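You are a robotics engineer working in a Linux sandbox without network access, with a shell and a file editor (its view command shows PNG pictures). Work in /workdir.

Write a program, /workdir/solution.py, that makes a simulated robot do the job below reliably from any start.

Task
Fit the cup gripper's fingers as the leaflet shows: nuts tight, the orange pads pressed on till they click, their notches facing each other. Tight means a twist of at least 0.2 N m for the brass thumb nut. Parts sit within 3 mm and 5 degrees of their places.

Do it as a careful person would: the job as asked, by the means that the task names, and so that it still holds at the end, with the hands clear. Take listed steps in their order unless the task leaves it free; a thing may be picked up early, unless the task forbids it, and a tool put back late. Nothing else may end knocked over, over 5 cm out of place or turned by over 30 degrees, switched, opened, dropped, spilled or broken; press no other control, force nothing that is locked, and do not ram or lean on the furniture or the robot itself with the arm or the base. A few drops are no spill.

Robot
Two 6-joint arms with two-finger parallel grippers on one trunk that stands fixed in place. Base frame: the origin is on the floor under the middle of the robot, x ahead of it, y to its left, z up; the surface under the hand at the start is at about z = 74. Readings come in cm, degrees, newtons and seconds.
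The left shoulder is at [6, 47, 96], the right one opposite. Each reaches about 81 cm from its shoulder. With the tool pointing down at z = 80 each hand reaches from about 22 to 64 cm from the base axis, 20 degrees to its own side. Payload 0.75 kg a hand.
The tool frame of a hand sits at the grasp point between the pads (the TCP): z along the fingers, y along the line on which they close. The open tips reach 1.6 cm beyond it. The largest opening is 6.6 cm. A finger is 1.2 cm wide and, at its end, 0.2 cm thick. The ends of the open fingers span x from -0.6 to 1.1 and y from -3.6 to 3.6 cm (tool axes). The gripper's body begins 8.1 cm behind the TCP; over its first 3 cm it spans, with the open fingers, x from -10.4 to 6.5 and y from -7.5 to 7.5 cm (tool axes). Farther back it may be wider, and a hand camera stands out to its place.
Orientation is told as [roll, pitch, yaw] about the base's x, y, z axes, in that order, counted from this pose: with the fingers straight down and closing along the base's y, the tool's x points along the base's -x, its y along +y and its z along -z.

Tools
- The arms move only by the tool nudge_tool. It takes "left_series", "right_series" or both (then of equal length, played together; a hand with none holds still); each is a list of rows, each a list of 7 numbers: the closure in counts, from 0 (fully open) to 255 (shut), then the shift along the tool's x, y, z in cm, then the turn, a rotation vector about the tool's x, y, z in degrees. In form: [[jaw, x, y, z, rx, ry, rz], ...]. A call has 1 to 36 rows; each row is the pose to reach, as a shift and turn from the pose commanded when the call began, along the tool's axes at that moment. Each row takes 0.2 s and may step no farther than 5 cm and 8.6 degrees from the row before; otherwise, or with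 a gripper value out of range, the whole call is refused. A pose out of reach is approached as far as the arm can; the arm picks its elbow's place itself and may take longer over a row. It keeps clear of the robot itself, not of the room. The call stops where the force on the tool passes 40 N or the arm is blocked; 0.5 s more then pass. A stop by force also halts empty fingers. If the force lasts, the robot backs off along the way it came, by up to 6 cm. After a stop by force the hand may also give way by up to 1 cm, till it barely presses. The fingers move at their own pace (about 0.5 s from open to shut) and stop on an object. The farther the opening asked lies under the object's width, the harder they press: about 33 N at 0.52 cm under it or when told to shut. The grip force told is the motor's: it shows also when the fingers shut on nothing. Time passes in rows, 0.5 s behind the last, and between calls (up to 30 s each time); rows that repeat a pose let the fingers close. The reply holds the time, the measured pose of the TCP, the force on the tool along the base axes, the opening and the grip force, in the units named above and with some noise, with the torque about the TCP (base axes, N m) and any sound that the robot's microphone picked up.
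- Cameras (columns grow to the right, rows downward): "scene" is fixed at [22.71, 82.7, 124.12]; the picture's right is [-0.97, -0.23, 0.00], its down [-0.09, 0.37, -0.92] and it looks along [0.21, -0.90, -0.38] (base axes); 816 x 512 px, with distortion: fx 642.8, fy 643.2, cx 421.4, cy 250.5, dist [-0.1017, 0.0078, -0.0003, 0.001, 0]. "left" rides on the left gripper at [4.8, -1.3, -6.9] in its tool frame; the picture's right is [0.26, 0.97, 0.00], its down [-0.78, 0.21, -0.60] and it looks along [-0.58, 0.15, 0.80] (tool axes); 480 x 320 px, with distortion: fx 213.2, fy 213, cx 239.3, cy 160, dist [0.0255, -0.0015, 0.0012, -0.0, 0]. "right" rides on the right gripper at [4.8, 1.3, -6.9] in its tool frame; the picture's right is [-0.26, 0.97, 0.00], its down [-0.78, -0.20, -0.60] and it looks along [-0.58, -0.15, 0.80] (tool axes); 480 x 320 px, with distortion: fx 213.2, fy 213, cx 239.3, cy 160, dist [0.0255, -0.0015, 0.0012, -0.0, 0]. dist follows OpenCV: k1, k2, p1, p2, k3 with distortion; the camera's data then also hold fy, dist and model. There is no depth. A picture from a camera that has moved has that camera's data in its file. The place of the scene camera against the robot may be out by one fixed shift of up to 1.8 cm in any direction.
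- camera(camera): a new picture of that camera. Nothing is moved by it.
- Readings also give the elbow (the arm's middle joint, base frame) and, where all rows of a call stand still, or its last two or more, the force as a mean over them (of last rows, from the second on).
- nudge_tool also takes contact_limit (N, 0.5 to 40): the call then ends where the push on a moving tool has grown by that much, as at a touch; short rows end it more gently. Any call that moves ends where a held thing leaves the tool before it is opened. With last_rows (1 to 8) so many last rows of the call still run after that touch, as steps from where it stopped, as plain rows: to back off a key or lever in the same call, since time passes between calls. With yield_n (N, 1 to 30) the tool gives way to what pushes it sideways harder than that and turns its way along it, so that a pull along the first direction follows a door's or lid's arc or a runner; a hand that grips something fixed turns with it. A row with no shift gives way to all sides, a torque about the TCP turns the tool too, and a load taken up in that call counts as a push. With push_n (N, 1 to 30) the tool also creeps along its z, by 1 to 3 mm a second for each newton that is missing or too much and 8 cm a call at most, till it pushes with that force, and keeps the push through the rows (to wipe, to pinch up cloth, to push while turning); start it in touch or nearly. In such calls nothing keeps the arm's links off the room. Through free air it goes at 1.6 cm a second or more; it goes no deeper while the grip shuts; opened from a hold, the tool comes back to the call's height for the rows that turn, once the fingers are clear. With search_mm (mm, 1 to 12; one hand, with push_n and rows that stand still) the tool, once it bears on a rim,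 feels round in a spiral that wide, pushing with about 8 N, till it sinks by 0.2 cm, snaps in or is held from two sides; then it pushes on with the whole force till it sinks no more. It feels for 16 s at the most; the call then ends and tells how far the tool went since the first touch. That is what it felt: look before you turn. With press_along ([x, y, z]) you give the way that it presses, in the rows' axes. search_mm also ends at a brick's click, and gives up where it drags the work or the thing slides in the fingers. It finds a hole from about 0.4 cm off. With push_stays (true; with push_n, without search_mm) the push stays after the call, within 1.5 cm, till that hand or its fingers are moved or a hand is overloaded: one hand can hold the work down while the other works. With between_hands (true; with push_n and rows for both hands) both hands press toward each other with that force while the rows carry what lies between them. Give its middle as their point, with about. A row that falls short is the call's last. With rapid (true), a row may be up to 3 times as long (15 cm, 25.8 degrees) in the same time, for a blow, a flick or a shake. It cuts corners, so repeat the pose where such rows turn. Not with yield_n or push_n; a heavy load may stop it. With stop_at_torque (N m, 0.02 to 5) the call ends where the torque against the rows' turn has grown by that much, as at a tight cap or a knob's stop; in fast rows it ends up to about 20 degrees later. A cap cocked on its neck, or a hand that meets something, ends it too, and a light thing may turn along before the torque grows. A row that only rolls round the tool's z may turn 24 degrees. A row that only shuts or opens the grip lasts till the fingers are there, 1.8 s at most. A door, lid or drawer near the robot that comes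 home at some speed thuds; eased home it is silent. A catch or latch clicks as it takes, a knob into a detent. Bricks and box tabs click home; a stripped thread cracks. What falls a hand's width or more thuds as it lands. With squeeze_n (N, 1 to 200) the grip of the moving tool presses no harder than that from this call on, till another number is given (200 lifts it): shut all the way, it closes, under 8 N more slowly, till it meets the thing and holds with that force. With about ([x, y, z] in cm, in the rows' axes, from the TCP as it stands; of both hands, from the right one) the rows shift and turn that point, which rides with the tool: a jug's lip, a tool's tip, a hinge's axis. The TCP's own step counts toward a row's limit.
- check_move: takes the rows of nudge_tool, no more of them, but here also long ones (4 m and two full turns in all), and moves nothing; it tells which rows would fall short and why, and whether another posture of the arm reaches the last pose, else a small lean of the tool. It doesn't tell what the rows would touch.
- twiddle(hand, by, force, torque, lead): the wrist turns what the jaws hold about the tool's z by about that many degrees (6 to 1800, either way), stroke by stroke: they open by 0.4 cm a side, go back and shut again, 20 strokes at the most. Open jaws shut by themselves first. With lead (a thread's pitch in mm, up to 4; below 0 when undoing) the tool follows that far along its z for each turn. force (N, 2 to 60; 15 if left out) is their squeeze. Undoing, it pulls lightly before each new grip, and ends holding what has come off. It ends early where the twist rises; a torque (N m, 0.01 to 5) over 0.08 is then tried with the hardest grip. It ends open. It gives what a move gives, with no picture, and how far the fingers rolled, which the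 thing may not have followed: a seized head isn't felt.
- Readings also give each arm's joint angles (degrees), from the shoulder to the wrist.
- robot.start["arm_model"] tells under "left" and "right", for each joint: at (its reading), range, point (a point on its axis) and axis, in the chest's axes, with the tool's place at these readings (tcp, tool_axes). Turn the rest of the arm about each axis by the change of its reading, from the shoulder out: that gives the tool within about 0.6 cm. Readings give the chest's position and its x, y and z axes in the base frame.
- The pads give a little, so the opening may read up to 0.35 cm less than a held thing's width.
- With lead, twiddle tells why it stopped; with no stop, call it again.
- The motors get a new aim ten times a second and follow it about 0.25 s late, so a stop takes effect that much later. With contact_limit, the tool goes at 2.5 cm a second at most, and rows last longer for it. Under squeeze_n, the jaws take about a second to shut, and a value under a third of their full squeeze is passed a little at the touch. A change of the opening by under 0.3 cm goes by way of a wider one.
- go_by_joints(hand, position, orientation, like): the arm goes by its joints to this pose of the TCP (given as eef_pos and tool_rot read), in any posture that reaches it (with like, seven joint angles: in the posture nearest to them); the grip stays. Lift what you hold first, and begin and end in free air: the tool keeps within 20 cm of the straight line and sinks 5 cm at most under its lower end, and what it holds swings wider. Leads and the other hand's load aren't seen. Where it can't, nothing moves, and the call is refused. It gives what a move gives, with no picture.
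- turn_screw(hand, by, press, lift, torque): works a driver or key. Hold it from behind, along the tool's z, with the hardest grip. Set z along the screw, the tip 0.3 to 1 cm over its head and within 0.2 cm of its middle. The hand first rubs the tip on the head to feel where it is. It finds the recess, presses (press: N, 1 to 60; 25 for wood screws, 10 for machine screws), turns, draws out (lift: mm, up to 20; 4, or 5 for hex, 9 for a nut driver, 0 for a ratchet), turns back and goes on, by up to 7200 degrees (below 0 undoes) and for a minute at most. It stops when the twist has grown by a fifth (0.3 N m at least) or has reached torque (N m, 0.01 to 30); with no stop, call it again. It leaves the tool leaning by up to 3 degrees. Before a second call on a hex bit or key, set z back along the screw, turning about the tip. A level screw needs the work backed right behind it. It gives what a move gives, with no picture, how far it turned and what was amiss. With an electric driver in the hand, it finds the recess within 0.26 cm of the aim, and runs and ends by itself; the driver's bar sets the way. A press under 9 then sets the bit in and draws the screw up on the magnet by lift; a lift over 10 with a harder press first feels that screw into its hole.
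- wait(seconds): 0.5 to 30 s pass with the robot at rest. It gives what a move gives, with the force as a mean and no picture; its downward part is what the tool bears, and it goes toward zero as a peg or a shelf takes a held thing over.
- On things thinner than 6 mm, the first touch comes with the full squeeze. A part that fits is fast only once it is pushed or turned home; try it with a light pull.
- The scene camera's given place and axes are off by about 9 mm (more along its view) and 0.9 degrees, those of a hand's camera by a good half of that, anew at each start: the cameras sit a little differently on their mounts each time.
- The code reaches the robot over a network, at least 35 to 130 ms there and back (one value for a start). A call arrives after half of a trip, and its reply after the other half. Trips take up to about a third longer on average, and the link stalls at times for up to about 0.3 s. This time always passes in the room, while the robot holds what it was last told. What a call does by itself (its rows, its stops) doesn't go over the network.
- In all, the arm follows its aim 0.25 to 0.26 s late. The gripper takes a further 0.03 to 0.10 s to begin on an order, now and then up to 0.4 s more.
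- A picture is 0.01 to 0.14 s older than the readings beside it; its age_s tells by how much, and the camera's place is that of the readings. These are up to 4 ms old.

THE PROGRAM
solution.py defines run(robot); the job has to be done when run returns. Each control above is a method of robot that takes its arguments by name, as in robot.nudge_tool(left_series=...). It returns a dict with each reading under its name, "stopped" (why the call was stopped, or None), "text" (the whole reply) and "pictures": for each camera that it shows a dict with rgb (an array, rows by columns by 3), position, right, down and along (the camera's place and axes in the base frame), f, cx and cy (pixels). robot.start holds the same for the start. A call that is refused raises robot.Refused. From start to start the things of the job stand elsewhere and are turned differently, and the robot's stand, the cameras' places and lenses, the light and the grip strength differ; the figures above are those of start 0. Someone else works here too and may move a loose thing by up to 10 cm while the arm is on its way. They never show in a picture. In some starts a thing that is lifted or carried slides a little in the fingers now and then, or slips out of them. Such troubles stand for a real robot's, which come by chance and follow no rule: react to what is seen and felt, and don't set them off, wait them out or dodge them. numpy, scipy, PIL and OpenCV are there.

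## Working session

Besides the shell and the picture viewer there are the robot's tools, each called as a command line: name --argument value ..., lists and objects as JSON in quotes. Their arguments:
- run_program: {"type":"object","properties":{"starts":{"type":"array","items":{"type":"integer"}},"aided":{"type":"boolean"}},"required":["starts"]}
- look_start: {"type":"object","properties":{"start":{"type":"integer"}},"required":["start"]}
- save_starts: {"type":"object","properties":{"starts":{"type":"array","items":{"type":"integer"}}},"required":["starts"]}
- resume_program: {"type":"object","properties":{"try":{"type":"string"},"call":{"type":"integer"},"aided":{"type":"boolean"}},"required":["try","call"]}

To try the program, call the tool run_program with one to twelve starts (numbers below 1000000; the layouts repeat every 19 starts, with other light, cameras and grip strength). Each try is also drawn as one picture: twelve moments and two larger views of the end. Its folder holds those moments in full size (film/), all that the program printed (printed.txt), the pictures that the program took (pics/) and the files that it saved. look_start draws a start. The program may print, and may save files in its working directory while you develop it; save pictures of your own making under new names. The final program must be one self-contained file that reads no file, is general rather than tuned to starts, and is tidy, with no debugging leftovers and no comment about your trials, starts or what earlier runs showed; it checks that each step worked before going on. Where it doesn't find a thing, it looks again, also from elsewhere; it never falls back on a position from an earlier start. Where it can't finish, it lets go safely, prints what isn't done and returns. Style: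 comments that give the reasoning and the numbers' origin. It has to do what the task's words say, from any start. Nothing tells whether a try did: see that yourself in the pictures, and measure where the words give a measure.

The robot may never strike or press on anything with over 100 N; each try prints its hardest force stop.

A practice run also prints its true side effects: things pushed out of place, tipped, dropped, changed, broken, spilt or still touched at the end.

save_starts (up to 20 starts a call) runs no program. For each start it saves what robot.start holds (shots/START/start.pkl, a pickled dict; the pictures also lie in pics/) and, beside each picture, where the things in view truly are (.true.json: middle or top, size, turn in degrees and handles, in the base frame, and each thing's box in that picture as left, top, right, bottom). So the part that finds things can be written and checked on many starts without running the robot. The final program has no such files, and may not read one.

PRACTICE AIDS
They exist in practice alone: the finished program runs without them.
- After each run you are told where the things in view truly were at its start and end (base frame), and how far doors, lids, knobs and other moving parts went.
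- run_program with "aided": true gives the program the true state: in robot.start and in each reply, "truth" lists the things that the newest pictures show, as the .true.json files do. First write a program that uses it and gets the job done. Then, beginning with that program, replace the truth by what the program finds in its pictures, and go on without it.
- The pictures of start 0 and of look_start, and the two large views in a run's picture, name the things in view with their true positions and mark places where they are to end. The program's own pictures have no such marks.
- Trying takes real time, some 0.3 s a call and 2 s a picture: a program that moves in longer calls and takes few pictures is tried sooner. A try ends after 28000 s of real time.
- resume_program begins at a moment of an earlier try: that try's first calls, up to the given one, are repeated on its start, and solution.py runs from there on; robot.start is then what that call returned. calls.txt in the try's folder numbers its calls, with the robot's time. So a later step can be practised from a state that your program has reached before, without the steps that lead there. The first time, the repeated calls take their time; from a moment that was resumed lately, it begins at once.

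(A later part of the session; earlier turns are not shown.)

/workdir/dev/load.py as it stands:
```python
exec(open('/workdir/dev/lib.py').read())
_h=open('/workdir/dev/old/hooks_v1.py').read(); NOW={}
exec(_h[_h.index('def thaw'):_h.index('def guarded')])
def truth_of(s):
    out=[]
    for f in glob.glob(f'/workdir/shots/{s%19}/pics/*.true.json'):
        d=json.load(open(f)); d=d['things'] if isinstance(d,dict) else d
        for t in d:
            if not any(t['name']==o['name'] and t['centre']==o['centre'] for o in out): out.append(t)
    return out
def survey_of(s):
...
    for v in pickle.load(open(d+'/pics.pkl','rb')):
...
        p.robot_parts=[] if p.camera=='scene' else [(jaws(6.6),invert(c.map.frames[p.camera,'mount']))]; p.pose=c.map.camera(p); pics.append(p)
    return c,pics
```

```bash
cd /workdir; cat src/a_geometry.py src/b_models.py src/e_arm.py
```

```text
"""Fits a cup gripper's dowels, fingers, thumb nuts and pads in the leaflet's order.

The joints are soft and their readings are degrees off, so the program calibrates itself as it
goes: it fits edge models of all things to its pictures, and one Kalman filter holds the things'
poses together with the errors of arms and cameras. Grips and ways are planned on that map, and
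each step is checked in a new picture. Units are cm and radians; poses are 4x4 frames.
"""
import collections
import functools
import itertools

import cv2
import numpy as np
from scipy.spatial import ConvexHull, cKDTree
from scipy.spatial.transform import Rotation

DEG = np.pi / 180
X, Y, Z = 0, 1, 2
UP = np.array([0.0, 0.0, 1.0])
TABLE = 74.0  # from the task; the map is tied to it, and the arms' heights are calibrated to suit


# ------------------------------------------------------------------------------------- geometry

def shift(x=0.0, y=0.0, z=0.0):
    """Translations; like spin, it takes arrays and then returns a stack of frames."""
    pose = np.zeros(np.broadcast(x, y, z).shape + (4, 4)) + np.eye(4)
    pose[..., 0, 3], pose[..., 1, 3], pose[..., 2, 3] = x, y, z
    return pose


def spin(axis, angle):
    pose = np.zeros(np.shape(angle) + (4, 4)) + np.eye(4)
    j, k = (axis + 1) % 3, (axis + 2) % 3
    pose[..., j, j] = pose[..., k, k] = np.cos(angle)
    pose[..., k, j], pose[..., j, k] = np.sin(angle), -np.sin(angle)
    return pose


def invert(pose):
    back = np.zeros(pose.shape) + np.eye(4)
    back[..., :3, :3] = np.swapaxes(pose[..., :3, :3], -1, -2)
    back[..., :3, 3:] = -back[..., :3, :3] @ pose[..., :3, 3:]
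    return back


def rotate(pose, vectors):
    return np.asarray(vectors, float) @ np.swapaxes(pose[..., :3, :3], -1, -2)


def place(pose, points):
    """Points (n, 3) taken through a frame, or through each frame of a stack."""
    return rotate(pose, points) + pose[..., None, :3, 3]


def twist(six):
    """The frame of a shift and a rotation vector."""
    six = np.asarray(six, float)
    pose = shift(six[..., 0], six[..., 1], six[..., 2])
    pose[..., :3, :3] = Rotation.from_rotvec(six[..., 3:]).as_matrix()
    return pose


def untwist(pose):
    return np.concatenate([pose[..., :3, 3], Rotation.from_matrix(pose[..., :3, :3]).as_rotvec()], -1)


def adjoint(pose):
    """Turns a small twist in the frame's axes into the same motion in its parent's axes."""
    out = np.kron(np.eye(2), pose[:3, :3])
    out[:3, 3:] = np.cross(pose[:3, 3], pose[:3, :3].T).T
    return out


def length(vectors):
    return np.linalg.norm(vectors, axis=-1)


def unit(vectors):
    return vectors / (length(vectors)[..., None] + 1e-12)


def spaced(a, b, step):
    """Points from a to b, both included, at most a step apart."""
    a, b = np.asarray(a, float), np.asarray(b, float)
    return np.linspace(a, b, int(np.ceil(length(b - a) / step)) + 1)


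def rectangle(x0, x1, y0, y1, z):
    return [(x0, y0, z), (x1, y0, z), (x1, y1, z), (x0, y1, z)]


def circle(x, y, z, radius, count):
    angle = np.arange(count) * 2 * np.pi / count
    return np.c_[x + radius * np.cos(angle), y + radius * np.sin(angle), np.full(count, z)]


class Shape:
    """A thing as convex solids, for clearance and hiding, and as the edges that a camera sees."""

    def __init__(self):
        self.planes, self.corners, self.barrels = [], [], []
        self.wire = np.zeros((0, 3))  # points along the solids' edges
        self.ends, self.edge_ids = np.zeros((0, 2, 3)), np.zeros(0, int)

    def solid(self, bottom, top):
        """The hull of two outlines with as many corners each."""
        corners = np.array([*bottom, *top], float)
        self.corners.append(corners)
        self.planes.append(np.unique(ConvexHull(corners).equations.round(5), axis=0))
        wire = [spaced(a, b, 0.6) for a, b in self.sides(bottom, top)]
        self.wire = np.unique(np.vstack([self.wire, *wire]).round(3), axis=0)
        return self

    @staticmethod
    def sides(bottom, top):
        return [*zip(bottom, np.roll(bottom, 1, 0)), *zip(top, np.roll(top, 1, 0)), *zip(bottom, top)]

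    def curve(self, points):
        """One edge, kept as short pieces."""
        self.ends = np.vstack([self.ends, np.stack([points[:-1], points[1:]], 1)])
        self.edge_ids = np.r_[self.edge_ids, np.full(len(points) - 1, len(self.edge_ids))]
        return self

    def lines(self, pairs):
        for a, b in pairs:
            self.curve(spaced(a, b, max(0.12, length(np.subtract(b, a)) / 60))[1:-1])
        return self

    def ring(self, x, y, z, radius):
        points = circle(x, y, z, radius, max(20, int(40 * radius)))
        return self.curve(np.vstack([points, points[:1]]))

    def box(self, x0, x1, y0, y1, z0, z1, edges=True):
        bottom, top = rectangle(x0, x1, y0, y1, z0), rectangle(x0, x1, y0, y1, z1)
        return self.solid(bottom, top).lines(self.sides(bottom, top) if edges else [])

    def barrel(self, x, y, z0, z1, radius, edges=True):
        if edges:
            self.barrels.append((x, y, z0, z1, radius))
        return self.solid(circle(x, y, z0, radius, 12), circle(x, y, z1, radius, 12))

    def middle(self):
        return (self.wire.min(0) + self.wire.max(0)) / 2

    def radius(self):
        return length(self.wire - self.middle).max()

    def lowest(self, poses):
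        return place(poses, np.vstack(self.corners))[..., 2].min(-1)

    def distance(self, points):
        """How far points lie outside (a little less near corners); negative inside."""
        columns = np.reshape(points, (-1, 3)).T
        gaps = np.min([(p[:, :3] @ columns + p[:, 3:]).max(0) for p in self.planes], axis=0)
        return gaps.reshape(np.shape(points)[:-1])

    def nearest(self, poses, points):
        """The least distance of points taken through each of the poses; a few at a time, to spare memory."""
        return np.concatenate([self.distance(place(few, points)).min(1) for few in np.array_split(poses, len(poses) // 16 + 1)])

    def entry(self, eye, rays, grow=0.0):
        """The multiple of each ray at which it first enters the shape; infinite for a miss."""
        first = np.full(len(rays), np.inf)
        for planes in self.planes:
            slope = planes[:, :3] @ rays.T + 1e-12
            t = (grow - planes[:, :3] @ eye - planes[:, 3])[:, None] / slope
            enter, leave = np.where(slope < 0, t, 0).max(0), np.where(slope > 0, t, np.inf).min(0)
            first = np.where(enter < leave, np.minimum(first, enter), first)
        return first

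    def hides(self, eye, points, grow=-0.02, short=0.05):
        """Whether the shape, grown a little, stands before the points by more than short."""
        return self.entry(eye, points - eye, grow) < 1 - short / length(points - eye)

    def outline(self, eye, pitch):
        """Points, directions and numbers of the edges seen from eye, about pitch (an angle) apart."""
        ends, ids = [self.ends], [self.edge_ids]
        for x, y, z0, z1, radius in self.barrels:
            bearing = np.arctan2(eye[1] - y, eye[0] - x)
            graze = np.arccos(radius / max(radius, np.hypot(eye[0] - x, eye[1] - y)))
            for angle in (bearing - graze, bearing + graze):
                side = (x + radius * np.cos(angle), y + radius * np.sin(angle))
                points = spaced((*side, z0 + 0.1), (*side, z1 - 0.1), 0.12)
                ids.append(np.full(len(points) - 1, sum(map(len, ends))))
                ends.append(np.stack([points[:-1], points[1:]], 1))
        ends, ids = np.vstack(ends), np.concatenate(ids)
        steps = np.cumsum(length(unit(ends[:, 1] - eye) - unit(ends[:, 0] - eye))) // pitch
        keep = np.flatnonzero(np.diff(steps, prepend=0))
        keep = keep[~self.hides(eye, ends[keep].mean(1))] if self.planes else keep
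        return ends[keep].mean(1), unit(ends[keep, 1] - ends[keep, 0]), ids[keep]


def clearance(shape, poses, other, other_pose, enough=4.0):
    """The gap between a shape at each of the poses and another one, counted up to enough."""
    between = invert(other_pose) @ poses
    gap = np.full(len(poses), enough)
    near = other.distance(place(between, [shape.middle]))[:, 0] < shape.radius + enough
    if near.any():
        gap[near] = np.minimum(other.nearest(between[near], shape.wire), shape.nearest(invert(between[near]), other.wire))
    return np.minimum(gap, enough)


# ---------------------------------------------------------------------------- models of the things
# All sizes were measured by fitting these models to close pictures from many sides. Each origin
# is the middle of the underside, with z up.

JAW_TOP, HOLE_Y, STUD_Y, STUD_TOP = 9.95, 6.2, 11.0, 13.3  # the body; its rail runs along y
HOLE_DEPTH = 1.55
FOOT, POST_X, POST_TOP, FINGER_TOP = 1.15, -4.17, 6.53, 8.0  # the finger; its post is at -x
DOWEL_HOLE_X, STUD_HOLE_X = -1.57, 3.23
DOWEL_LENGTH, NUT_HEIGHT, PAD_HEIGHT = 4.4, 1.6, 3.0
SOCKET_X = 0.4  # in the pad's underside, behind its middle


def body_shape():
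    shape = Shape().box(-5.5, 5.5, -8.0, 8.0, 0.0, 0.6).barrel(0, 0, 0.6, 3.3, 4.2, edges=False)
    shape.box(-3.53, 3.53, -5.89, 5.89, 3.3, 6.43).box(-2.73, 2.73, -13.13, 13.13, 6.43, 8.4)
    for side in (1, -1):
        shape.box(-1.79, 1.79, side * 2.42, side * 12.69, 8.4, JAW_TOP)
        shape.ring(0, side * HOLE_Y, JAW_TOP, 0.63).barrel(0, side * STUD_Y, JAW_TOP, STUD_TOP, 0.38)
    return shape


def finger_shape():
    profile = [(-4.85, 0), (4.85, 0), (4.85, FOOT), (-3.49, FOOT), (-3.49, POST_TOP), (-4.85, POST_TOP)]
    shape = Shape().lines(Shape.sides(*[[(x, y, z) for x, z in profile] for y in (-1.6, 1.6)]))
    shape.box(-4.85, 4.85, -1.6, 1.6, 0, FOOT, edges=False)
    shape.box(-4.85, -3.49, -1.6, 1.6, 0, POST_TOP, edges=False)
    shape.box(-4.55, -3.77, -1.0, 1.0, POST_TOP, 7.73)  # the tang, up to its chamfer
    shape.solid(rectangle(-4.55, -3.77, -1.0, 1.0, 7.73), rectangle(-4.35, -3.97, -0.8, 0.8, FINGER_TOP))
    return shape.ring(DOWEL_HOLE_X, 0, FOOT, 0.63).ring(STUD_HOLE_X, 0, FOOT, 0.47)


def pad_shape():
    """The notch is at -x. Only the socket tells the underside from the top."""
    half = [(-0.61, 0), (-1.5, 1.41), (-1.5, 1.7), (1.5, 1.7)]
    profile = half + [(x, -y) for x, y in half[:0:-1]]
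    socket = rectangle(SOCKET_X - 0.44, SOCKET_X + 0.44, -1.06, 1.06, 0)
    shape = Shape().lines(Shape.sides(*[[(x, y, z) for x, y in profile] for z in (0, PAD_HEIGHT)]))
    shape.lines(zip(socket, np.roll(socket, 1, 0)))
    for side in (1, -1):
        shape.solid(*[[(x, side * y, z) for x, y in half + [(1.5, 0)]] for z in (0, PAD_HEIGHT)])
    return shape


def nut_shape():
    """A knurled wheel on a serrated collar."""
    shape = Shape().barrel(0, 0, 0.4, NUT_HEIGHT, 1.33).barrel(0, 0, 0, 0.4, 1.15, edges=False)
    for z, radius in ((NUT_HEIGHT, 1.32), (NUT_HEIGHT, 0.5), (0.4, 1.32), (0, 1.16), (0, 0.5)):
        shape.ring(0, 0, z, radius)
    return shape


def dowel_shape():
    """Chamfered at both ends. Its flat top is what shows best, since its sides mirror all round them."""
    shape = Shape().barrel(0, 0, 0.14, DOWEL_LENGTH - 0.14, 0.59).ring(0, 0, 0.14, 0.59)
    for end, rim in ((0, 0.14), (DOWEL_LENGTH, DOWEL_LENGTH - 0.14)):
        shape.solid(circle(0, 0, end, 0.45, 12), circle(0, 0, rim, 0.59, 12)).ring(0, 0, end, 0.45)
    return shape


def block_shape():
    return Shape().box(-5.0, 5.0, -2.2, 2.2, 0, 2.2).ring(-2.8, 0, 2.2, 0.69).ring(2.8, 0, 2.2, 0.69)


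def leaflet_shape():
    """A board that leans back along x from its foot, with the room of its stand behind it."""
    face = [(0, -21.08, 0.3), (0, 21.08, 0.3), (14.93, 21.08, 26.5), (14.93, -21.08, 26.5)]
    shape = Shape().lines(zip(face, np.roll(face, 1, 0)))
    return shape.solid(face, [(15.2, y, z) for _, y, z in face])


SHAPES = {"body": body_shape(), "leaflet": leaflet_shape(), "block": block_shape(), "finger": finger_shape(),
          "pad": pad_shape(), "nut": nut_shape(), "dowel": dowel_shape()}
ROUND = ("dowel", "nut")  # alike from all sides

# Points well inside each kind, where its colour must show from any side.
CORES = {"body": [(0, 0, 5)] + [(0, y, 8.4) for y in (-11, -7, -3, 3, 7, 11)],
         "leaflet": [(x, y, 1.76 * x) for x in (3, 9) for y in (0, -19, 19)],
         "block": [(x, y, 1.1) for x in (0, -4, 4) for y in (0, -1.2, 1.2)],
         "finger": [(x, 0, 0.6) for x in (0.8, -3.5, 4.2)] + [(POST_X, 0, z) for z in (2.5, 4.2, 6)],
         "pad": [(0.4, y, z) for y in (0, -1, 1) for z in (1.5, 0.6, 2.4)],
         "nut": [(0.8, 0, 0.8), (-0.8, 0, 0.8), (0, 0.8, 0.8), (0, -0.8, 0.8)],
         "dowel": [(0, 0, z) for z in (2.2, 0.6, 1.4, 3.0, 3.8)]}


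def resting(kind, turn):
    """A kind turned like the given frame on a table at height 0, with its first core over the origin."""
    turn = shift(*-turn[:3, 3]) @ turn
    return shift(*-place(turn, CORES[kind])[0, :2], -SHAPES[kind].lowest(turn) * (turn[2, 2] < 1)) @ turn


def rests(kind):
    """The ways a kind can lie on a table, upright first."""
    tips = {"dowel": [(Y, 90)], "nut": [(Y, 90), (X, 180)], "pad": [(X, 90), (X, -90), (Y, 90), (Y, -90), (X, 180)],
            "finger": [(X, 90), (X, -90), (Y, -90), (Y, 142.2)]}  # the last stands on tang and toe
    return [resting(kind, spin(axis, angle * DEG)) for axis, angle in [(X, 0)] + tips.get(kind, [])]


def lookalikes(kind, pose):
    """The poses that fill about the same room: a pad is nearly a cube, a nut nearly a cylinder."""
    shape, turns = SHAPES[kind], {"pad": Rotation.create_group("O"), "nut": Rotation.create_group("C2", "X")}
    if kind not in turns:
        return pose[None]
    poses = pose @ shift(*shape.middle) @ twist(np.pad(turns[kind].as_rotvec(), ((0, 0), (3, 0)))) @ shift(*-shape.middle)
    return shift(z=shape.lowest(pose) - shape.lowest(poses)) @ poses


# The robot's hand in the tool frame. A finger's tip is 0.97 wide, with its middle 0.29 off the TCP.
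TIP_Z, TIP_X, FULL_OPENING = 1.63, 0.29, 6.6
EMPTY = 0.3  # shut jaws read 0; on the thinnest pinch they read 0.5 or more
PAD_Z = 1.0  # the middle of what the fingertips hold, along the tool


@functools.lru_cache(None)
def jaws_shape(opening):
    shape, gap = Shape(), opening / 2
    for side in (1, -1):
        tip = rectangle(-0.2, 0.77, side * (gap - 0.02), side * (gap + 0.24), TIP_Z)
        waist = rectangle(-2.22, 2.1, side * (gap + 0.55), side * (gap + 2.65), -4.0)
        root = rectangle(-2.3, 2.2, side * (gap + 0.55), side * (gap + 2.9), -8.1)
        shape.solid(tip, waist).solid(waist, root)
    return shape


def palm_shape(camera_y):
    """Slide, hand camera, housing with its bracket, and wrist; the task gives the outer bounds."""
    shape = Shape()
    for box in ((-2.2, 2.2, -7.5, 7.5, -10.5, -8.1), (4.3, 6.5, camera_y - 1.1, camera_y + 1.1, -8.9, -6.7),
                (-10.4, -5.5, -2.3, 2.3, -14.2, -9.5), (-5.5, 2.4, -2.0, 2.0, -14.5, -10.5), (-3.0, 3.0, -3.0, 3.0, -23.0, -14.5)):
        shape.box(*box, edges=False)
    return shape


def open_jaws_outline():
    """The three edges of each open finger that its own camera sees against the background."""
    shape, gap = Shape(), FULL_OPENING / 2
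    near, far = np.array([0.771, gap - 0.017, TIP_Z]), np.array([-0.194, gap - 0.017, TIP_Z])
    edges = ((near, far, 0.85), (far, np.array([-2.223, gap + 0.546, -4.0]), 0.9),
             (near + (0, 0.255, 0), np.array([1.709, gap + 2.216, -3.0]), 0.75))
    for a, b, part in edges:
        for side in (1, -1):
            shape.lines([(a * (1, side, 1), (a + part * (b - a)) * (1, side, 1))])
    return shape


PALMS, OPEN_JAWS = {"left": palm_shape(-1.3), "right": palm_shape(1.3)}, open_jaws_outline()
# The robot keeps its hands out of its own stand: a slab, and a pedestal under each shoulder. These
# are the bounds that check_move gives, with 1.7 cm added for the error of the readings.
STAND = Shape().box(-20, 19.2, -70, 70, 60, 84.6, edges=False)
for _y in (47, -47):
    STAND.barrel(6, _y, 80, 95, 12, edges=False)
# The room of the benches to either side, in the body's frame: trays and loose parts, leaflet, work.
NEIGHBOURS = Shape()
for _y, (_x, _near, _top) in itertools.product((1, -1), ((-40, 47, 8), (6, 52, 27), (-40, 70, 25))):
    NEIGHBOURS.box(_x, 40, _y * _near, _y * 120, -10, _top, edges=False)


def jaws(opening):
    return jaws_shape(round(float(opening) * 20) / 20)


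# ---------------------------------------------------------------------------- the arms' geometry
# Link lengths as in robot.start["arm_model"]. The six moving joints are counted alike for both
# arms: swing, shoulder, elbow, forearm roll, wrist bend and tool roll.

UPPER_ARM, FOREARM, HAND = (5.96, 0.0, 30.0), 30.0, 19.975
# Some degrees inside the joints' ranges, and clear of the stretched elbow and straight wrist.
JOINT_LOW = np.array([-170, -100, 30, -165, 12, -168]) * DEG
JOINT_HIGH = np.array([170, 67, 170, 165, 122, 168]) * DEG
SLACK = np.array([3, 2, 10, 5, 6, 6]) * DEG  # how much of that margin a move may use, though no plan does


def links(joints):
    """The frames at the six joints and of the tool, counted from the shoulder."""
    q = np.moveaxis(np.asarray(joints), -1, 0)
    steps = (spin(Z, q[0]), spin(Y, q[1]), shift(*UPPER_ARM) @ spin(Y, q[2]),
             shift(z=FOREARM) @ spin(Z, q[3]), spin(Y, q[4]), spin(Z, q[5]), shift(z=HAND))
    return list(itertools.accumulate(steps, np.matmul))


def joints_for(tool):
    """The inverse of links, elbow up. Out of reach the elbow comes out stretched."""
    wrist = tool[..., :3, 3] - HAND * tool[..., :3, 2]
    span, upper, crook = length(wrist), length(UPPER_ARM), np.arctan2(UPPER_ARM[0], UPPER_ARM[2])
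    swing = np.arctan2(wrist[..., 1], wrist[..., 0])
    rise = np.arccos(np.clip((upper ** 2 + span ** 2 - FOREARM ** 2) / (2 * upper * span), -1, 1))
    shoulder = np.arccos(wrist[..., 2] / span) - rise - crook
    elbow = np.arccos(np.clip((span ** 2 - upper ** 2 - FOREARM ** 2) / (2 * upper * FOREARM), -1, 1)) + crook
    rest = invert(spin(Z, swing) @ spin(Y, shoulder + elbow)) @ tool
    return np.stack([swing, shoulder, elbow, np.arctan2(rest[..., 1, 2], rest[..., 0, 2]),
                     np.arccos(rest[..., 2, 2].clip(-1, 1)), np.arctan2(rest[..., 2, 1], -rest[..., 2, 0])], -1)


def joint_twists(joints):
    """Columns: the twist, at the shoulder, of a turn of each joint."""
    frames = links(joints)
    return np.array([adjoint(frame)[:, 3 + axis] for frame, axis in zip(frames, (Z, Y, Y, Z, Y, Z))]).T


def within_reach(joints, slack=0):
    return ((joints > JOINT_LOW - slack) & (joints < JOINT_HIGH + slack)).all(-1)


def tool_reading(reply, hand):
    pose = shift(*reply[hand + "_eef_pos"])
    pose[:3, :3] = Rotation.from_euler("xyz", reply[hand + "_tool_rot"], degrees=True).as_matrix()
    return pose @ spin(Y, np.pi)


# -------------------------------------------------------------------------------- moving an arm

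class Trouble(Exception):
    """A step did not work out; the caller looks again and tries anew."""


def resample(path, stride, turn):
    """The joint path without its first point, cut into steps of the tool no longer than given."""
    steps = untwist(invert(links(path[:-1])[-1]) @ links(path[1:])[-1])
    counts = np.ceil(np.max([length(steps[:, :3]) / stride, length(steps[:, 3:]) / turn,
                             abs(np.diff(path, axis=0)).max(1) / (1.5 * turn)], axis=0)).clip(1)
    return np.vstack([np.linspace(a, b, int(n) + 1)[1:] for a, b, n in zip(path, path[1:], counts)])


class Arm:
    """Brings the joint readings to wanted values, to about 1 mm at the tool.

    Each joint sags under gravity and only starts when its aim leads by its friction play. Both
    are added to the aims. The robot takes rows relative to its last aim, which it does not tell;
    so that is tracked here, and corrected from where the joints come to rest.
    """

    def __init__(self, robot, hand, shoulder):
        self.robot, self.hand, self.shoulder = robot, hand, shoulder
        self.closure, self.sounds = 0, ""
        self.read(robot.start)
        self.lose_aim()

    def read(self, reply):
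        mirror = 1 if self.hand == "right" else np.array([-1, 1, 1, -1, 1, -1])
        joints = np.delete(reply[self.hand + "_joint angles"], 2) * DEG * mirror
        # The position is told far more finely than the angles, so it has the last word.
        tcp, twists = links(joints)[-1][:3, 3], joint_twists(joints)
        miss = reply[self.hand + "_eef_pos"] - self.shoulder[:3, 3] - tcp
        self.joints = joints + np.linalg.pinv(twists[:3] + np.cross(twists[3:].T, tcp).T) @ miss
        self.opening, self.stopped = reply[self.hand + "_grip_width"], reply.get("stopped")
        self.sounds += str(reply.get("heard", ""))

    def heard_click(self):
        """Whether a catch has snapped in, and has not popped open again since."""
        return self.sounds.rfind("snap") > self.sounds.rfind("pop")

    @staticmethod
    def yielding(joints):
        """Each joint's sag and play, as identified for this type of arm; the play grows with the load."""
        _, shoulder, elbow, roll, bend, wrist, _ = links(joints)
        upper, fore, hand = rotate(shoulder, UPPER_ARM) / 30, elbow[:3, 2], wrist[:3, 2]
        pitch = shoulder[:3, 1]
        sag = DEG * np.array([0, np.cross(UP, 0.83 * upper + 0.72 * fore) @ pitch,
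                              np.cross(UP, 0.44 * fore + 0.21 * hand) @ pitch, np.cross(UP, 0.39 * hand) @ roll[:3, 2],
                              np.cross(UP, 0.44 * hand) @ bend[:3, 1], np.cross(UP, -0.49 * wrist[:3, 0]) @ hand])
        return sag, DEG * np.array([0.22, 0.11, 0.24, 0.09, 0.09, 0.28]) + 0.46 * abs(sag)

    def lose_aim(self):
        """After the robot has changed its aim by itself, the middle of the play is the best guess."""
        self.aim = self.joints - self.yielding(self.joints)[0]
        self.doubt = np.full(6, (0.7 * DEG) ** 2)

    def send(self, rows, **options):
        rows = [[self.closure, *np.r_[row[:3], row[3:] / DEG].round(4).tolist()] for row in rows]
        try:
            self.read(self.robot.nudge_tool(**{self.hand + "_series": rows}, **options))
        except self.robot.Refused as refusal:
            raise Trouble("a move was refused: %s" % refusal) from None
        if self.stopped:
            self.lose_aim()

    def steer(self, aims, **options):
        """Takes the aim through the given ones, in rows just inside their limits."""
        aims = resample(np.vstack([self.aim, aims]), 4.8, 8.2 * DEG * (3 if options.get("rapid") else 1))
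        self.stopped = None
        while len(aims) and not self.stopped:
            rows = untwist(invert(links(self.aim)[-1]) @ links(aims[:36])[-1])
            rows = rows[np.maximum.accumulate(length(rows[:, 3:])) < 155 * DEG]  # rotation vectors wrap at 180
            self.aim, aims = aims[len(rows) - 1], aims[len(rows):]
            self.send(rows, **options)

    def follow(self, path, stride=3.0, turn=7 * DEG, free=True, **options):
        """Moves through the joint readings of path. Unless the way is free, falling short tells
        nothing about the aim."""
        aims, at, moved = [self.aim], self.joints, np.zeros(6, bool)
        for joints in resample(np.vstack([self.joints, path]), stride, turn):
            sag, play = self.yielding(joints)
            moves = abs(joints - at) > 0.03 * DEG
            aims.append(np.where(moves, joints - sag + np.sign(joints - at) * play, aims[-1]))
            at, moved = np.where(moves, joints, at), moved | moves
        self.steer(aims[1:], **options)
        if free and not self.stopped:  # a joint rests within some 0.13 degrees of where it should
            self.doubt += (0.08 * DEG) ** 2
            gain = moved * self.doubt / (self.doubt + (0.13 * DEG) ** 2)
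            self.aim, self.doubt = self.aim + gain * (self.joints - at), (1 - gain) * self.doubt

    def relax(self):
        """Stops pressing, so that the hand doesn't spring forward when it lets go."""
        self.steer(self.joints - self.yielding(self.joints)[0])

    def set_jaws(self, opening):
        """Opens or shuts to a width. The second row lets the fingers come to rest."""
        self.closure = round(255 * (1 - min(opening / FULL_OPENING, 1)))
        self.send(np.zeros((2, 6)))
```

```bash
cd /workdir; awk '{n=substr($1,2)+0} (n>=34 && n<=135)' runs/033_start91/log.txt | grep -v nudge | cut -c1-170
```

```text
[34 105]   pic l bo:60/0.75/0.9/1.0
[34 105] = confirm True dowel  [31.11 23.96 76.2 ] [-0. -0.  0.] TRUE [30.8, 23.6, 76.2] -49.0 0
[34 105]     body  [50.56 -1.68 80.65] [  0.    0.  179.9]
[34 105]     leaflet  [72.03 10.22 87.43] [0.2 0.2 8.8]
[34 105]     block  [47.1  19.82 75.02] [ -0.2   0.2 179.9] TRUE [46.8, 19.5, 75.1] -90.0 0
[34 105]     finger  [38.89  8.18 77.98] [ -0.1   0.2 -68.8] TRUE [38.6, 7.9, 78.0] -69.0 0
[34 105]     finger  [35.7  -6.35 77.96] [-0.2  0.3 59.2] TRUE [35.5, -6.7, 78.0] 59.0 0
[34 105]     pad  [52.31 27.8  75.5 ] [   0.1    0.1 -132.9] TRUE [52.2, 27.4, 75.5] -134.0 0
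[34 105]     pad  [ 28.62 -25.79  75.5 ] [   0.     0.  -134.2] TRUE [28.4, -26.2, 75.5] -133.0 0
[34 105]     nut  [ 45.11 -21.12  74.8 ] [0. 0. 0.] TRUE [44.9, -21.4, 74.8] -149.0 0
[34 105]     nut  [ 46.64 -14.66  74.78] [-0. -0.  0.] TRUE [46.5, -15.1, 74.8] 98.0 0
[34 105]     dowel  [45.62 -4.7  76.81] [ 0.  -0.1  0. ] TRUE [45.4, -5.1, 77.0] -5.0 0
[34 105]     dowel  [31.11 23.96 76.2 ] [-0. -0.  0.] TRUE [30.8, 23.6, 76.2] -49.0 0
[34 105] == advance dowel cpu 60
[34 105] = pick left dowel  [31.11 23.96 76.2 ] [-0. -0.  0.] TRUE [30.8, 23.6, 76.2] -49.0 0 cost 0.8 pinch [0.  0.  3.6] 1.2 lean 22 skew 0 station None
[36 112]   pic l bo:9/1.00/1.2/1.0 DO:26/0.87/2.1/0.7
[39 115]   pic l DO:29/0.83/2.0/0.3
[41 117]   pic l DO:37/0.86/0.9/0.4
[43 119] !! Trying again, since the dowel has slipped out
[43 119] !! at drive < drive < trace < straight < draw_back < lift < pick < g < g < advance < g < adv < work
[43 119] = forget dowel left [31.   23.83 78.72] [  0.  -0. -26.] TRUE [31.0, 23.7, 76.2] -56.0 2
[45 121] == advance dowel cpu 65
[45 121] = find dowel
[48 125]   pic l bo:262/0.77/0.6/0.5
[50 129]   pic l 
[52 131]   pic l bo:145/0.89/1.0/1.0
[54 133]   pic l 
[57 142]   pic r 
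[57 142]   search dowel 0.00 None
[60 155]   pic l bo:237/0.83/0.6/1.3
[62 157]   pic l bo:191/0.79/0.5/0.3
[64 159]   pic l bo:289/0.77/0.6/0.8
[66 161]   pic l bo:381/0.83/0.5/3.1
[68 164]   pic l bo:216/0.77/0.5/0.5
[70 167]   pic l bo:155/0.80/0.6/1.1
[74 177]   pic r bo:102/0.94/0.9/2.6
[76 181]   pic r bo:292/0.93/0.7/1.3
[79 191]   pic r bo:281/0.76/0.6/1.7
[81 194]   pic r bo:234/0.80/0.7/2.3
[81 194]   search dowel 0.10 (array([46.13, -0.77, 76.8 ]), array([0., 0., 1.]))
[83 211]   pic r bo:445/0.81/0.9/1.8 do:32/0.46/2.9/1.5
[85 215]   pic r bo:405/0.91/0.8/2.6
[87 220]   pic r bo:530/0.95/0.9/2.8
[90 227]   pic r bo:474/0.77/0.8/2.4
[90 227]   search dowel 0.11 (array([50.73,  4.24, 86.15]), array([0., 0., 1.]))
[93 238]   pic l bo:418/0.79/0.7/1.4 do:36/0.21/3.0/0.8
[95 241]   pic l bo:505/0.84/0.7/0.6 do:40/0.44/3.7/1.3
[97 244]   pic l bo:284/0.92/0.6/3.2 do:33/0.30/3.7/2.5
[97 244] = confirm False dowel  [50.73  4.24 86.15] [0. 0. 0.]
[99 245]   pic l bo:332/0.90/0.5/4.5 do:37/0.26/5.5/0.7
[101 248]   pic l bo:514/0.81/0.6/0.7 do:29/0.48/5.2/0.9
[104 254]   pic l bo:310/0.77/0.8/1.5 do:31/0.34/7.7/2.1
[106 258]   pic l bo:408/0.88/0.6/1.4
[106 258] = confirm False dowel  [51.37  5.07 86.04] [-15.4   7.9  -1.1]
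[106 258]   search dowel 0.12 (array([55.41, -2.79, 76.8 ]), array([0., 0., 1.]))
[109 278]   pic r bo:457/0.96/0.8/1.4 do:9/0.28/3.7/1.1
[109 278]   search dowel 0.00 None
[109 278]   search dowel 0.08 (array([46.3, -8.1, 76.8]), array([0., 0., 1.]))
[111 294]   pic r bo:437/0.91/0.9/2.4 do:35/0.35/3.2/0.6
[113 298]   pic r bo:445/0.79/0.7/1.4 do:29/0.43/2.8/2.6
[115 301]   pic r bo:554/0.82/0.7/1.4
[117 306]   pic r bo:350/0.77/0.9/1.9 do:33/0.34/0.9/0.9
[117 306]   search dowel 0.09 (array([47.13, -8.85, 76.8 ]), array([0., 0., 1.]))
[119 310]   pic r bo:417/0.77/0.7/1.2 do:31/0.16/2.9/4.0
[121 316]   pic r bo:440/0.87/0.8/1.9 do:25/0.43/3.4/1.1
[123 318]   pic r bo:447/0.88/0.6/1.1 do:32/0.43/3.0/2.5
[125 322]   pic r bo:368/0.89/0.9/1.7
[125 322] = confirm False dowel  [46.61 -8.21 76.8 ] [-0.1 -0.   0. ] TRUE [45.4, -5.1, 77.0] -5.0 0
[127 326]   pic r bo:373/0.82/0.7/2.2
[129 328]   pic r bo:287/0.77/0.8/2.2 do:29/0.25/2.8/0.5
[131 334]   pic r bo:463/0.77/0.7/2.2 do:33/0.31/2.9/0.9
[133 339]   pic r bo:224/0.89/1.0/2.1
[133 339] = confirm False dowel  [46.47 -9.46 76.62] [7.9 2.3 0.2] TRUE [45.4, -5.1, 77.0] -5.0 0
[133 339] = notfound dowel [([30.9, 23.7, 76.2], -55.0, 0), ([45.4, -5.1, 77.0], -5.0, 0)]
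[133 339] = pick left dowel  [45.56 -4.79 76.83] [-0.5 -0.5  0. ] TRUE [45.4, -5.1, 77.0] -5.0 0 cost 2.6 pinch [0.  0.  3.6] 1.2 lean 31 skew 0 station None
```

```bash
cd /workdir; awk '{n=substr($1,2)+0} (n>=178 && n<=356)' runs/033_start91/log.txt | grep -v nudge | cut -c1-170 | grep -v " pic " ; cat dev/t_search.py | head -40; cat dev/t_replay.py | head -30
```

```text
[178 435] = confirm True dowel  [42.74 -4.53 74.59] [ 0.2 90.  -0.7] TRUE [42.6, -4.8, 74.6] -90.0 90
[178 435] = found dowel  [42.74 -4.53 74.59] [ 0.2 90.  -0.7] TRUE [42.6, -4.8, 74.6] -90.0 90
[178 435] = find dowel
[189 453]   search dowel 0.15 (array([46.98, -7.16, 75.19]), array([-1.,  0.,  0.]))
[198 477]   search dowel 0.12 (array([45.54, -2.11, 76.8 ]), array([0., 0., 1.]))
[207 500] = confirm False dowel  [45.54 -2.11 76.8 ] [0. 0. 0.] TRUE [42.6, -4.8, 74.6] -90.0 90
[215 515] = confirm False dowel  [45.54 -2.11 76.8 ] [0. 0. 0.] TRUE [42.6, -4.8, 74.6] -90.0 90
[215 515]   search dowel 0.14 (array([47.59,  5.47, 75.19]), array([-1.,  0.,  0.]))
[221 528]   search dowel 0.10 (array([48.92, 10.77, 86.15]), array([0., 0., 1.]))
[231 552] = confirm False dowel  [49.58 10.52 86.15] [0. 0. 0.]
[234 561] = confirm False dowel  [49.58 10.53 86.15] [0. 0. 0.]
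[234 561]   search dowel 0.15 (array([54.41, -9.16, 76.8 ]), array([0., 0., 1.]))
[242 584]   search dowel 0.00 None
[263 619]   search dowel 0.12 (array([45.69,  3.23, 75.19]), array([-1.,  0.,  0.]))
[272 645]   search dowel 0.00 None
[272 645]   search dowel 0.12 (array([46.75, -7.06, 75.19]), array([-1.,  0.,  0.]))
[278 670]   search dowel 0.11 (array([45.51, -2.44, 76.8 ]), array([0., 0., 1.]))
[287 688] = confirm True dowel  [46.54 -1.93 76.78] [-0.  0. -0.]
[287 688] = found dowel  [46.54 -1.93 76.78] [-0.  0. -0.]
[287 688] = pick right dowel  [42.65 -4.54 74.6 ] [180.   89.8 179.3] TRUE [42.6, -4.8, 74.6] -90.0 90 cost 11.0 pinch [0.  0.  3.6] 1.2 lean 7 skew 0 station [29.87 -1.7
[299 736]     held dowel right [42.61 -4.57 79.75] [ -9.5 -89.3   8.5] TRUE [42.6, -4.8, 79.8] 57.0 90 in hand [-0.94 -0.01  1.69] [ 0.99  0.   -0.13]
[299 736] = set_down dowel
[300 738] = DROP dowel right [40.09 -3.08 80.33] [ 11.3 -88.4   8.2] TRUE [40.0, -3.3, 80.4] 36.0 89
[302 740] !! Trying again, since dropped on purpose
[302 740] !! at drive < travel < go < set_down < g < advance < g < adv < work
[302 740] = forget dowel right [40.09 -3.08 80.33] [ 11.3 -88.4   8.2]
[304 742] == advance dowel cpu 243
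[304 742] = find dowel
[318 762]   search dowel 0.41 (array([40.74, -6.44, 74.59]), array([-1.,  0.,  0.]))
[328 795]   search dowel 0.39 (array([40.77, -6.45, 74.59]), array([-1.,  0.,  0.]))
[333 807] = confirm True dowel  [40.84 -6.54 74.59] [178.8  90.  123.6] TRUE [40.8, -6.8, 74.6] -145.0 90
[333 807] = found dowel  [40.84 -6.54 74.59] [178.8  90.  123.6] TRUE [40.8, -6.8, 74.6] -145.0 90
[333 807] = pick right dowel  [40.84 -6.54 74.59] [178.8  90.  123.6] TRUE [40.8, -6.8, 74.6] -145.0 90 cost 11.6 pinch [0.  0.  3.6] 1.2 lean 0 skew 0 station [27.26 -7.
[344 851] = confirm True dowel  [46.51 -1.93 76.78] [-0.   0.1  0. ]
[344 851] !! Trying again, since something may have been moved
[344 851] !! at watch < pick < g < g < advance < g < adv < work
[344 851] == advance dowel cpu 303
[344 851] = pick right dowel  [40.85 -6.49 74.59] [178.8  90.  123.8] TRUE [40.8, -6.8, 74.6] -145.0 90 cost 11.9 pinch [0.  0.  3.6] 1.2 lean 7 skew 0 station [27.26 -7.
[353 893] = confirm True dowel  [46.51 -1.93 76.78] [-0.   0.1  0. ]
[353 893] !! Trying again, since something may have been moved
[353 893] !! at watch < pick < g < g < advance < g < adv < work
[353 893] == advance dowel cpu 346
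[353 893] = pick right dowel  [40.81 -6.51 74.6 ] [178.7  90.  123.8] TRUE [40.8, -6.8, 74.6] -145.0 90 cost 11.3 pinch [0.  0.  3.6] 1.2 lean 0 skew 0 station [27.26 -7.
exec(open('/workdir/dev/load.py').read())
for s in map(int,sys.argv[1:]):
    c,pics=survey_of(s); T=truth_things(truth_of(s)); spots=c.work_area(.5); out=[]; t0=time.process_time()
    B=[M for k,M in T if k=='body'][0]; err=c.map.pose(c.body)[:3,3]-B[:3,3]
    L=c.things('leaflet')[0]
    for kind in('block','finger','finger','pad','pad','nut','nut','dowel','dowel','dowel'):
        sc,M=c.search(kind,pics,spots,upright=kind!='dowel')
        if M is None: out.append(kind[0]+' none'); continue
        c.map.put(Thing(kind),M,.25,.03,.3*DEG,4*DEG); mid=lambda M:place(M,[SHAPES[kind].middle])[0]
        e=min(length(mid(M)-mid(N)-err) for k,N in T if k==kind); out.append('%s%.2f'%(kind[0],sc)+('' if e<1.0 else '(X%.0f,%.0f,%.1f)'%tuple(mid(M))))
    print(s,len(pics),err[:2].round(1),' '.join(out),'%.0fs'%(time.process_time()-t0),flush=True)
exec(open('/workdir/dev/load.py').read())
from PIL import Image
def pic(f):
    d=json.load(open(f[:-4]+'.json')); d['rgb']=np.array(Image.open(f).convert('RGB')); return d
class R:
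    def camera(s,camera): return dict(pictures={camera:pic(s.next)})
for s in map(int,sys.argv[1:]):
    d=glob.glob(f'/workdir/runs/0[01][09]_start{s}')[0]; fs=sorted(glob.glob(d+'/pics/*.png'))[3:]
    r=R(); r.start=pickle.load(open(f'/workdir/shots/{s}/start.pkl','rb')); c=Cell(r); c.drive=lambda *a,**k:None; r.next=fs[-1]; fs=fs[:-1]; t0=time.process_time(); FITS.clear()
    try: c.find_body()
    except Trouble as e: print(s,e,[(f.count,f.match) for f in FITS]); continue
    T=dict(truth_things(truth_of(s))); out=['%.2f'%FITS[-1].match]; e0=c.map.pose(c.body)[:2,3]-T['body'][:2,3]; l0=c.map.pose(c.things('leaflet')[0])
    for f in fs:
        r.next=f; FITS.clear(); c.look(f.split('_')[-1][:-4]); out.append('>'.join('%.0f'%(f.match*100)+'!'*int(f.surprise>5 if f.match else 0) for f in FITS if f.kind=='body'))
    l1=c.map.pose(c.things('leaflet')[0])
    print(s,e0.round(1),(c.map.pose(c.body)[:2,3]-T['body'][:2,3]).round(1),' '.join(out),'leaf',(l1-l0)[:2,3].round(1),(l1-T['leaflet'])[:2,3].round(1) if 'leaflet' in T else '','%.0fs'%(time.process_time()-t0),flush=True)
```

```bash
cd /workdir; cat dev/mont.py; cat dev/load.py; cat dev/t_hard5.py | head -40; ls runs/033_start91/fit_0[3-5]*
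```

```text
import sys
from PIL import Image, ImageDraw
def mont(files,out,cols=4,scale=1.0,crop=None):
    ims=[Image.open(f).convert('RGB') for f in files]
    if crop: ims=[i.crop(crop) for i in ims]
    w=int(max(i.width for i in ims)*scale); h=int(max(i.height for i in ims)*scale)
    W=Image.new('RGB',(w*cols,h*((len(ims)+cols-1)//cols)))
    for k,(i,f) in enumerate(zip(ims,files)):
        i=i.resize((int(i.width*scale),int(i.height*scale)),Image.BICUBIC)
        ImageDraw.Draw(i).text((3,3),f.split('/')[-1],fill=(255,255,0))
        W.paste(i,((k%cols)*w,(k//cols)*h))
    W.save(out)
if __name__=='__main__':
    out,cols,scale=sys.argv[1],int(sys.argv[2]),float(sys.argv[3])
    a=sys.argv[4:]; crop=None
    if ',' in a[0]: crop=tuple(map(int,a[0].split(','))); a=a[1:]
    mont(a,out,cols,scale,crop)
exec(open('/workdir/dev/lib.py').read())
_h=open('/workdir/dev/old/hooks_v1.py').read(); NOW={}
exec(_h[_h.index('def thaw'):_h.index('def guarded')])
def truth_of(s):
    out=[]
    for f in glob.glob(f'/workdir/shots/{s%19}/pics/*.true.json'):
        d=json.load(open(f)); d=d['things'] if isinstance(d,dict) else d
        for t in d:
            if not any(t['name']==o['name'] and t['centre']==o['centre'] for o in out): out.append(t)
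    return out
def survey_of(s):
    d=os.path.dirname(sorted(glob.glob(f'/workdir/runs/*_start{s}/pics.pkl'))[-1]); c=thaw(Cell,None,sorted(glob.glob(d+'/state_*.pkl'))[0]); pics=[]
    for v in pickle.load(open(d+'/pics.pkl','rb')):
        p=Picture.__new__(Picture); vars(p).update(v); p.develop(np.float32(p.rgb))
        p.robot_parts=[] if p.camera=='scene' else [(jaws(6.6),invert(c.map.frames[p.camera,'mount']))]; p.pose=c.map.camera(p); pics.append(p)
    return c,pics
exec(open('/workdir/dev/t_hard2.py').read().split("for s,kind,upto")[0])
rnd=np.random.default_rng(int(sys.argv[1])); t0=time.time()
def grade(j,t):
    if not j.planner.cornered(t): return 'ok'
    for p in SPARE_PINCHES.get(t.kind,[])[:1]+[p[:3] for p in PINCHES[t.kind] if not p[3]]+SPARE_PINCHES.get(t.kind,[])[1:]:
        for h in j.cell.nearest_first(j.map.middle(t)):
            if np.isfinite(j.planner.askew(h,t,*p).cost): return 'askew'
    return 'NONE'
while time.time()-t0<500:
    s=rnd.integers(19); j=truth_job(s); c=j.cell; kind=STEPS[rnd.integers(4)]; B=j.map.pose(c.body)
    keep=[t for t in j.map.things if t.kind not in STEPS]; j.map.things[:]=keep
    P=shift(B[0,3]+rnd.uniform(-3,13),B[1,3]+rnd.uniform(-18,18),74)@spin(Z,rnd.uniform(0,7))
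    if P[0,3]>66 or c.gaps(SHAPES[kind],(shift(z=.01)@P)[None],floor=0)[0]<1.5 or (abs(P[:2,3]-B[:2,3])<(5,14)).all(): continue
    t=Thing(kind); j.map.put(t,P,0,0,0,0); a=grade(j,t); b=''
    if kind in('nut','pad') and a!='NONE':
        for side in SIDES: j.map.put(Thing('finger'),j.seat('finger',side),0,0,0,0)
        b=grade(j,t)
    print(kind,a,b,B[:2,3],(P[:2,3]-B[:2,3]).round(),'leaflet gap %.0f'%clearance(t.shape,P[None],SHAPES['leaflet'],j.map.pose(c.things('leaflet')[0]),20)[0],flush=True)
runs/033_start91/fit_031_right.jpg
runs/033_start91/fit_034_left.jpg
runs/033_start91/fit_036_left.jpg
runs/033_start91/fit_039_left.jpg
runs/033_start91/fit_041_left.jpg
runs/033_start91/fit_048_left.jpg
runs/033_start91/fit_050_left.jpg
runs/033_start91/fit_052_left.jpg
runs/033_start91/fit_054_left.jpg
runs/033_start91/fit_057_right.jpg
```

```bash
cd /workdir; d=runs/033_start91; python3 dev/mont.py /tmp/m.png 3 0.55 $d/fit_041_left.jpg $d/fit_048_left.jpg $d/fit_050_left.jpg $d/fit_052_left.jpg $d/fit_054_left.jpg $d/fit_057_right.jpg; cat dev/lib.py
```

```text
import glob,pickle,sys,time,json,os
import numpy as np
np.set_printoptions(suppress=True,linewidth=220,precision=2)
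for _f in sorted(glob.glob('/workdir/src/*.py')): exec(compile(open(_f).read(),_f,'exec'))
KIND={'steel dowel':'dowel','gripper finger':'finger','brass thumb nut':'nut','finger pad':'pad','dowel block':'block','leaflet':'leaflet'}
HALF=dict(dowel=2.2,finger=4,nut=.8,pad=1.5,block=1.1)
def truth_things(tr):
    out=[]
    for t in tr:
        k=KIND.get(t['name'])
        if k=='leaflet': out.append((k,shift(*t['centre'][:2],74)@spin(Z,(t['yaw']+90)*DEG)@shift(-9.5)))
        elif k:
            M=shift(*t['centre'])@spin(Z,(t['yaw']+90*(k=='block'))*DEG)@spin(X,np.pi/2*(t['tilt']>45))@shift(z=-HALF[k]); out.append((k,M))
            if k=='block': out.append(('body',shift(*(np.array(t['centre'])+[3.5,-21.5,-1.1]))))
    return out
def dots(im,uv,col,s):
    for u in uv: cv2.circle(im,(int(round((u[0]+.5)*s*4-2)),int(round((u[1]+.5)*s*4-2))),3,col,-1,cv2.LINE_AA,2)
def drawfits(pic,fits,s=2,title=''):
    im=cv2.resize(pic.rgb[...,::-1].clip(0,255).astype(np.uint8),None,fx=s,fy=s,interpolation=cv2.INTER_CUBIC)
    for sh,M in pic.robot_parts:
        uv=pic.project(place(M,sh.wire)); dots(im,uv[pic.contains(uv)],(255,128,0),s)
    for f in fits:
        if f.count>=8 and hasattr(f,'hits') and len(f.hits)==len(f.pixels):
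            dots(im,f.pixels[f.hits],(0,255,0),s); dots(im,f.pixels[~f.hits],(0,0,255),s)
            cv2.putText(im,'%.2f/%.1f'%(f.match,f.surprise),tuple(int(v*s) for v in f.pixels[f.pixels[:,1].argmin()]),0,.4,(0,255,255))
    cv2.putText(im,title,(3,14),0,.5,(255,255,255)); return im
def sheet(ims,cols,out='/tmp/p.png'):
    H,W=max(i.shape[0] for i in ims),max(i.shape[1] for i in ims); ims=[np.pad(i,((0,H-i.shape[0]),(0,W-i.shape[1]),(0,0))) for i in ims]
    ims=list(ims)+[ims[0]*0]*(-len(ims)%cols); cv2.imwrite(out,np.vstack([np.hstack(ims[i:i+cols]) for i in range(0,len(ims),cols)]))
FITS=[]
_fit=Map.fit
def _logfit(self,p,t):
    f=_fit(self,p,t); f.kind=t.kind if t else 'jaws'; FITS.append(f); return f
Map.fit=_logfit
```

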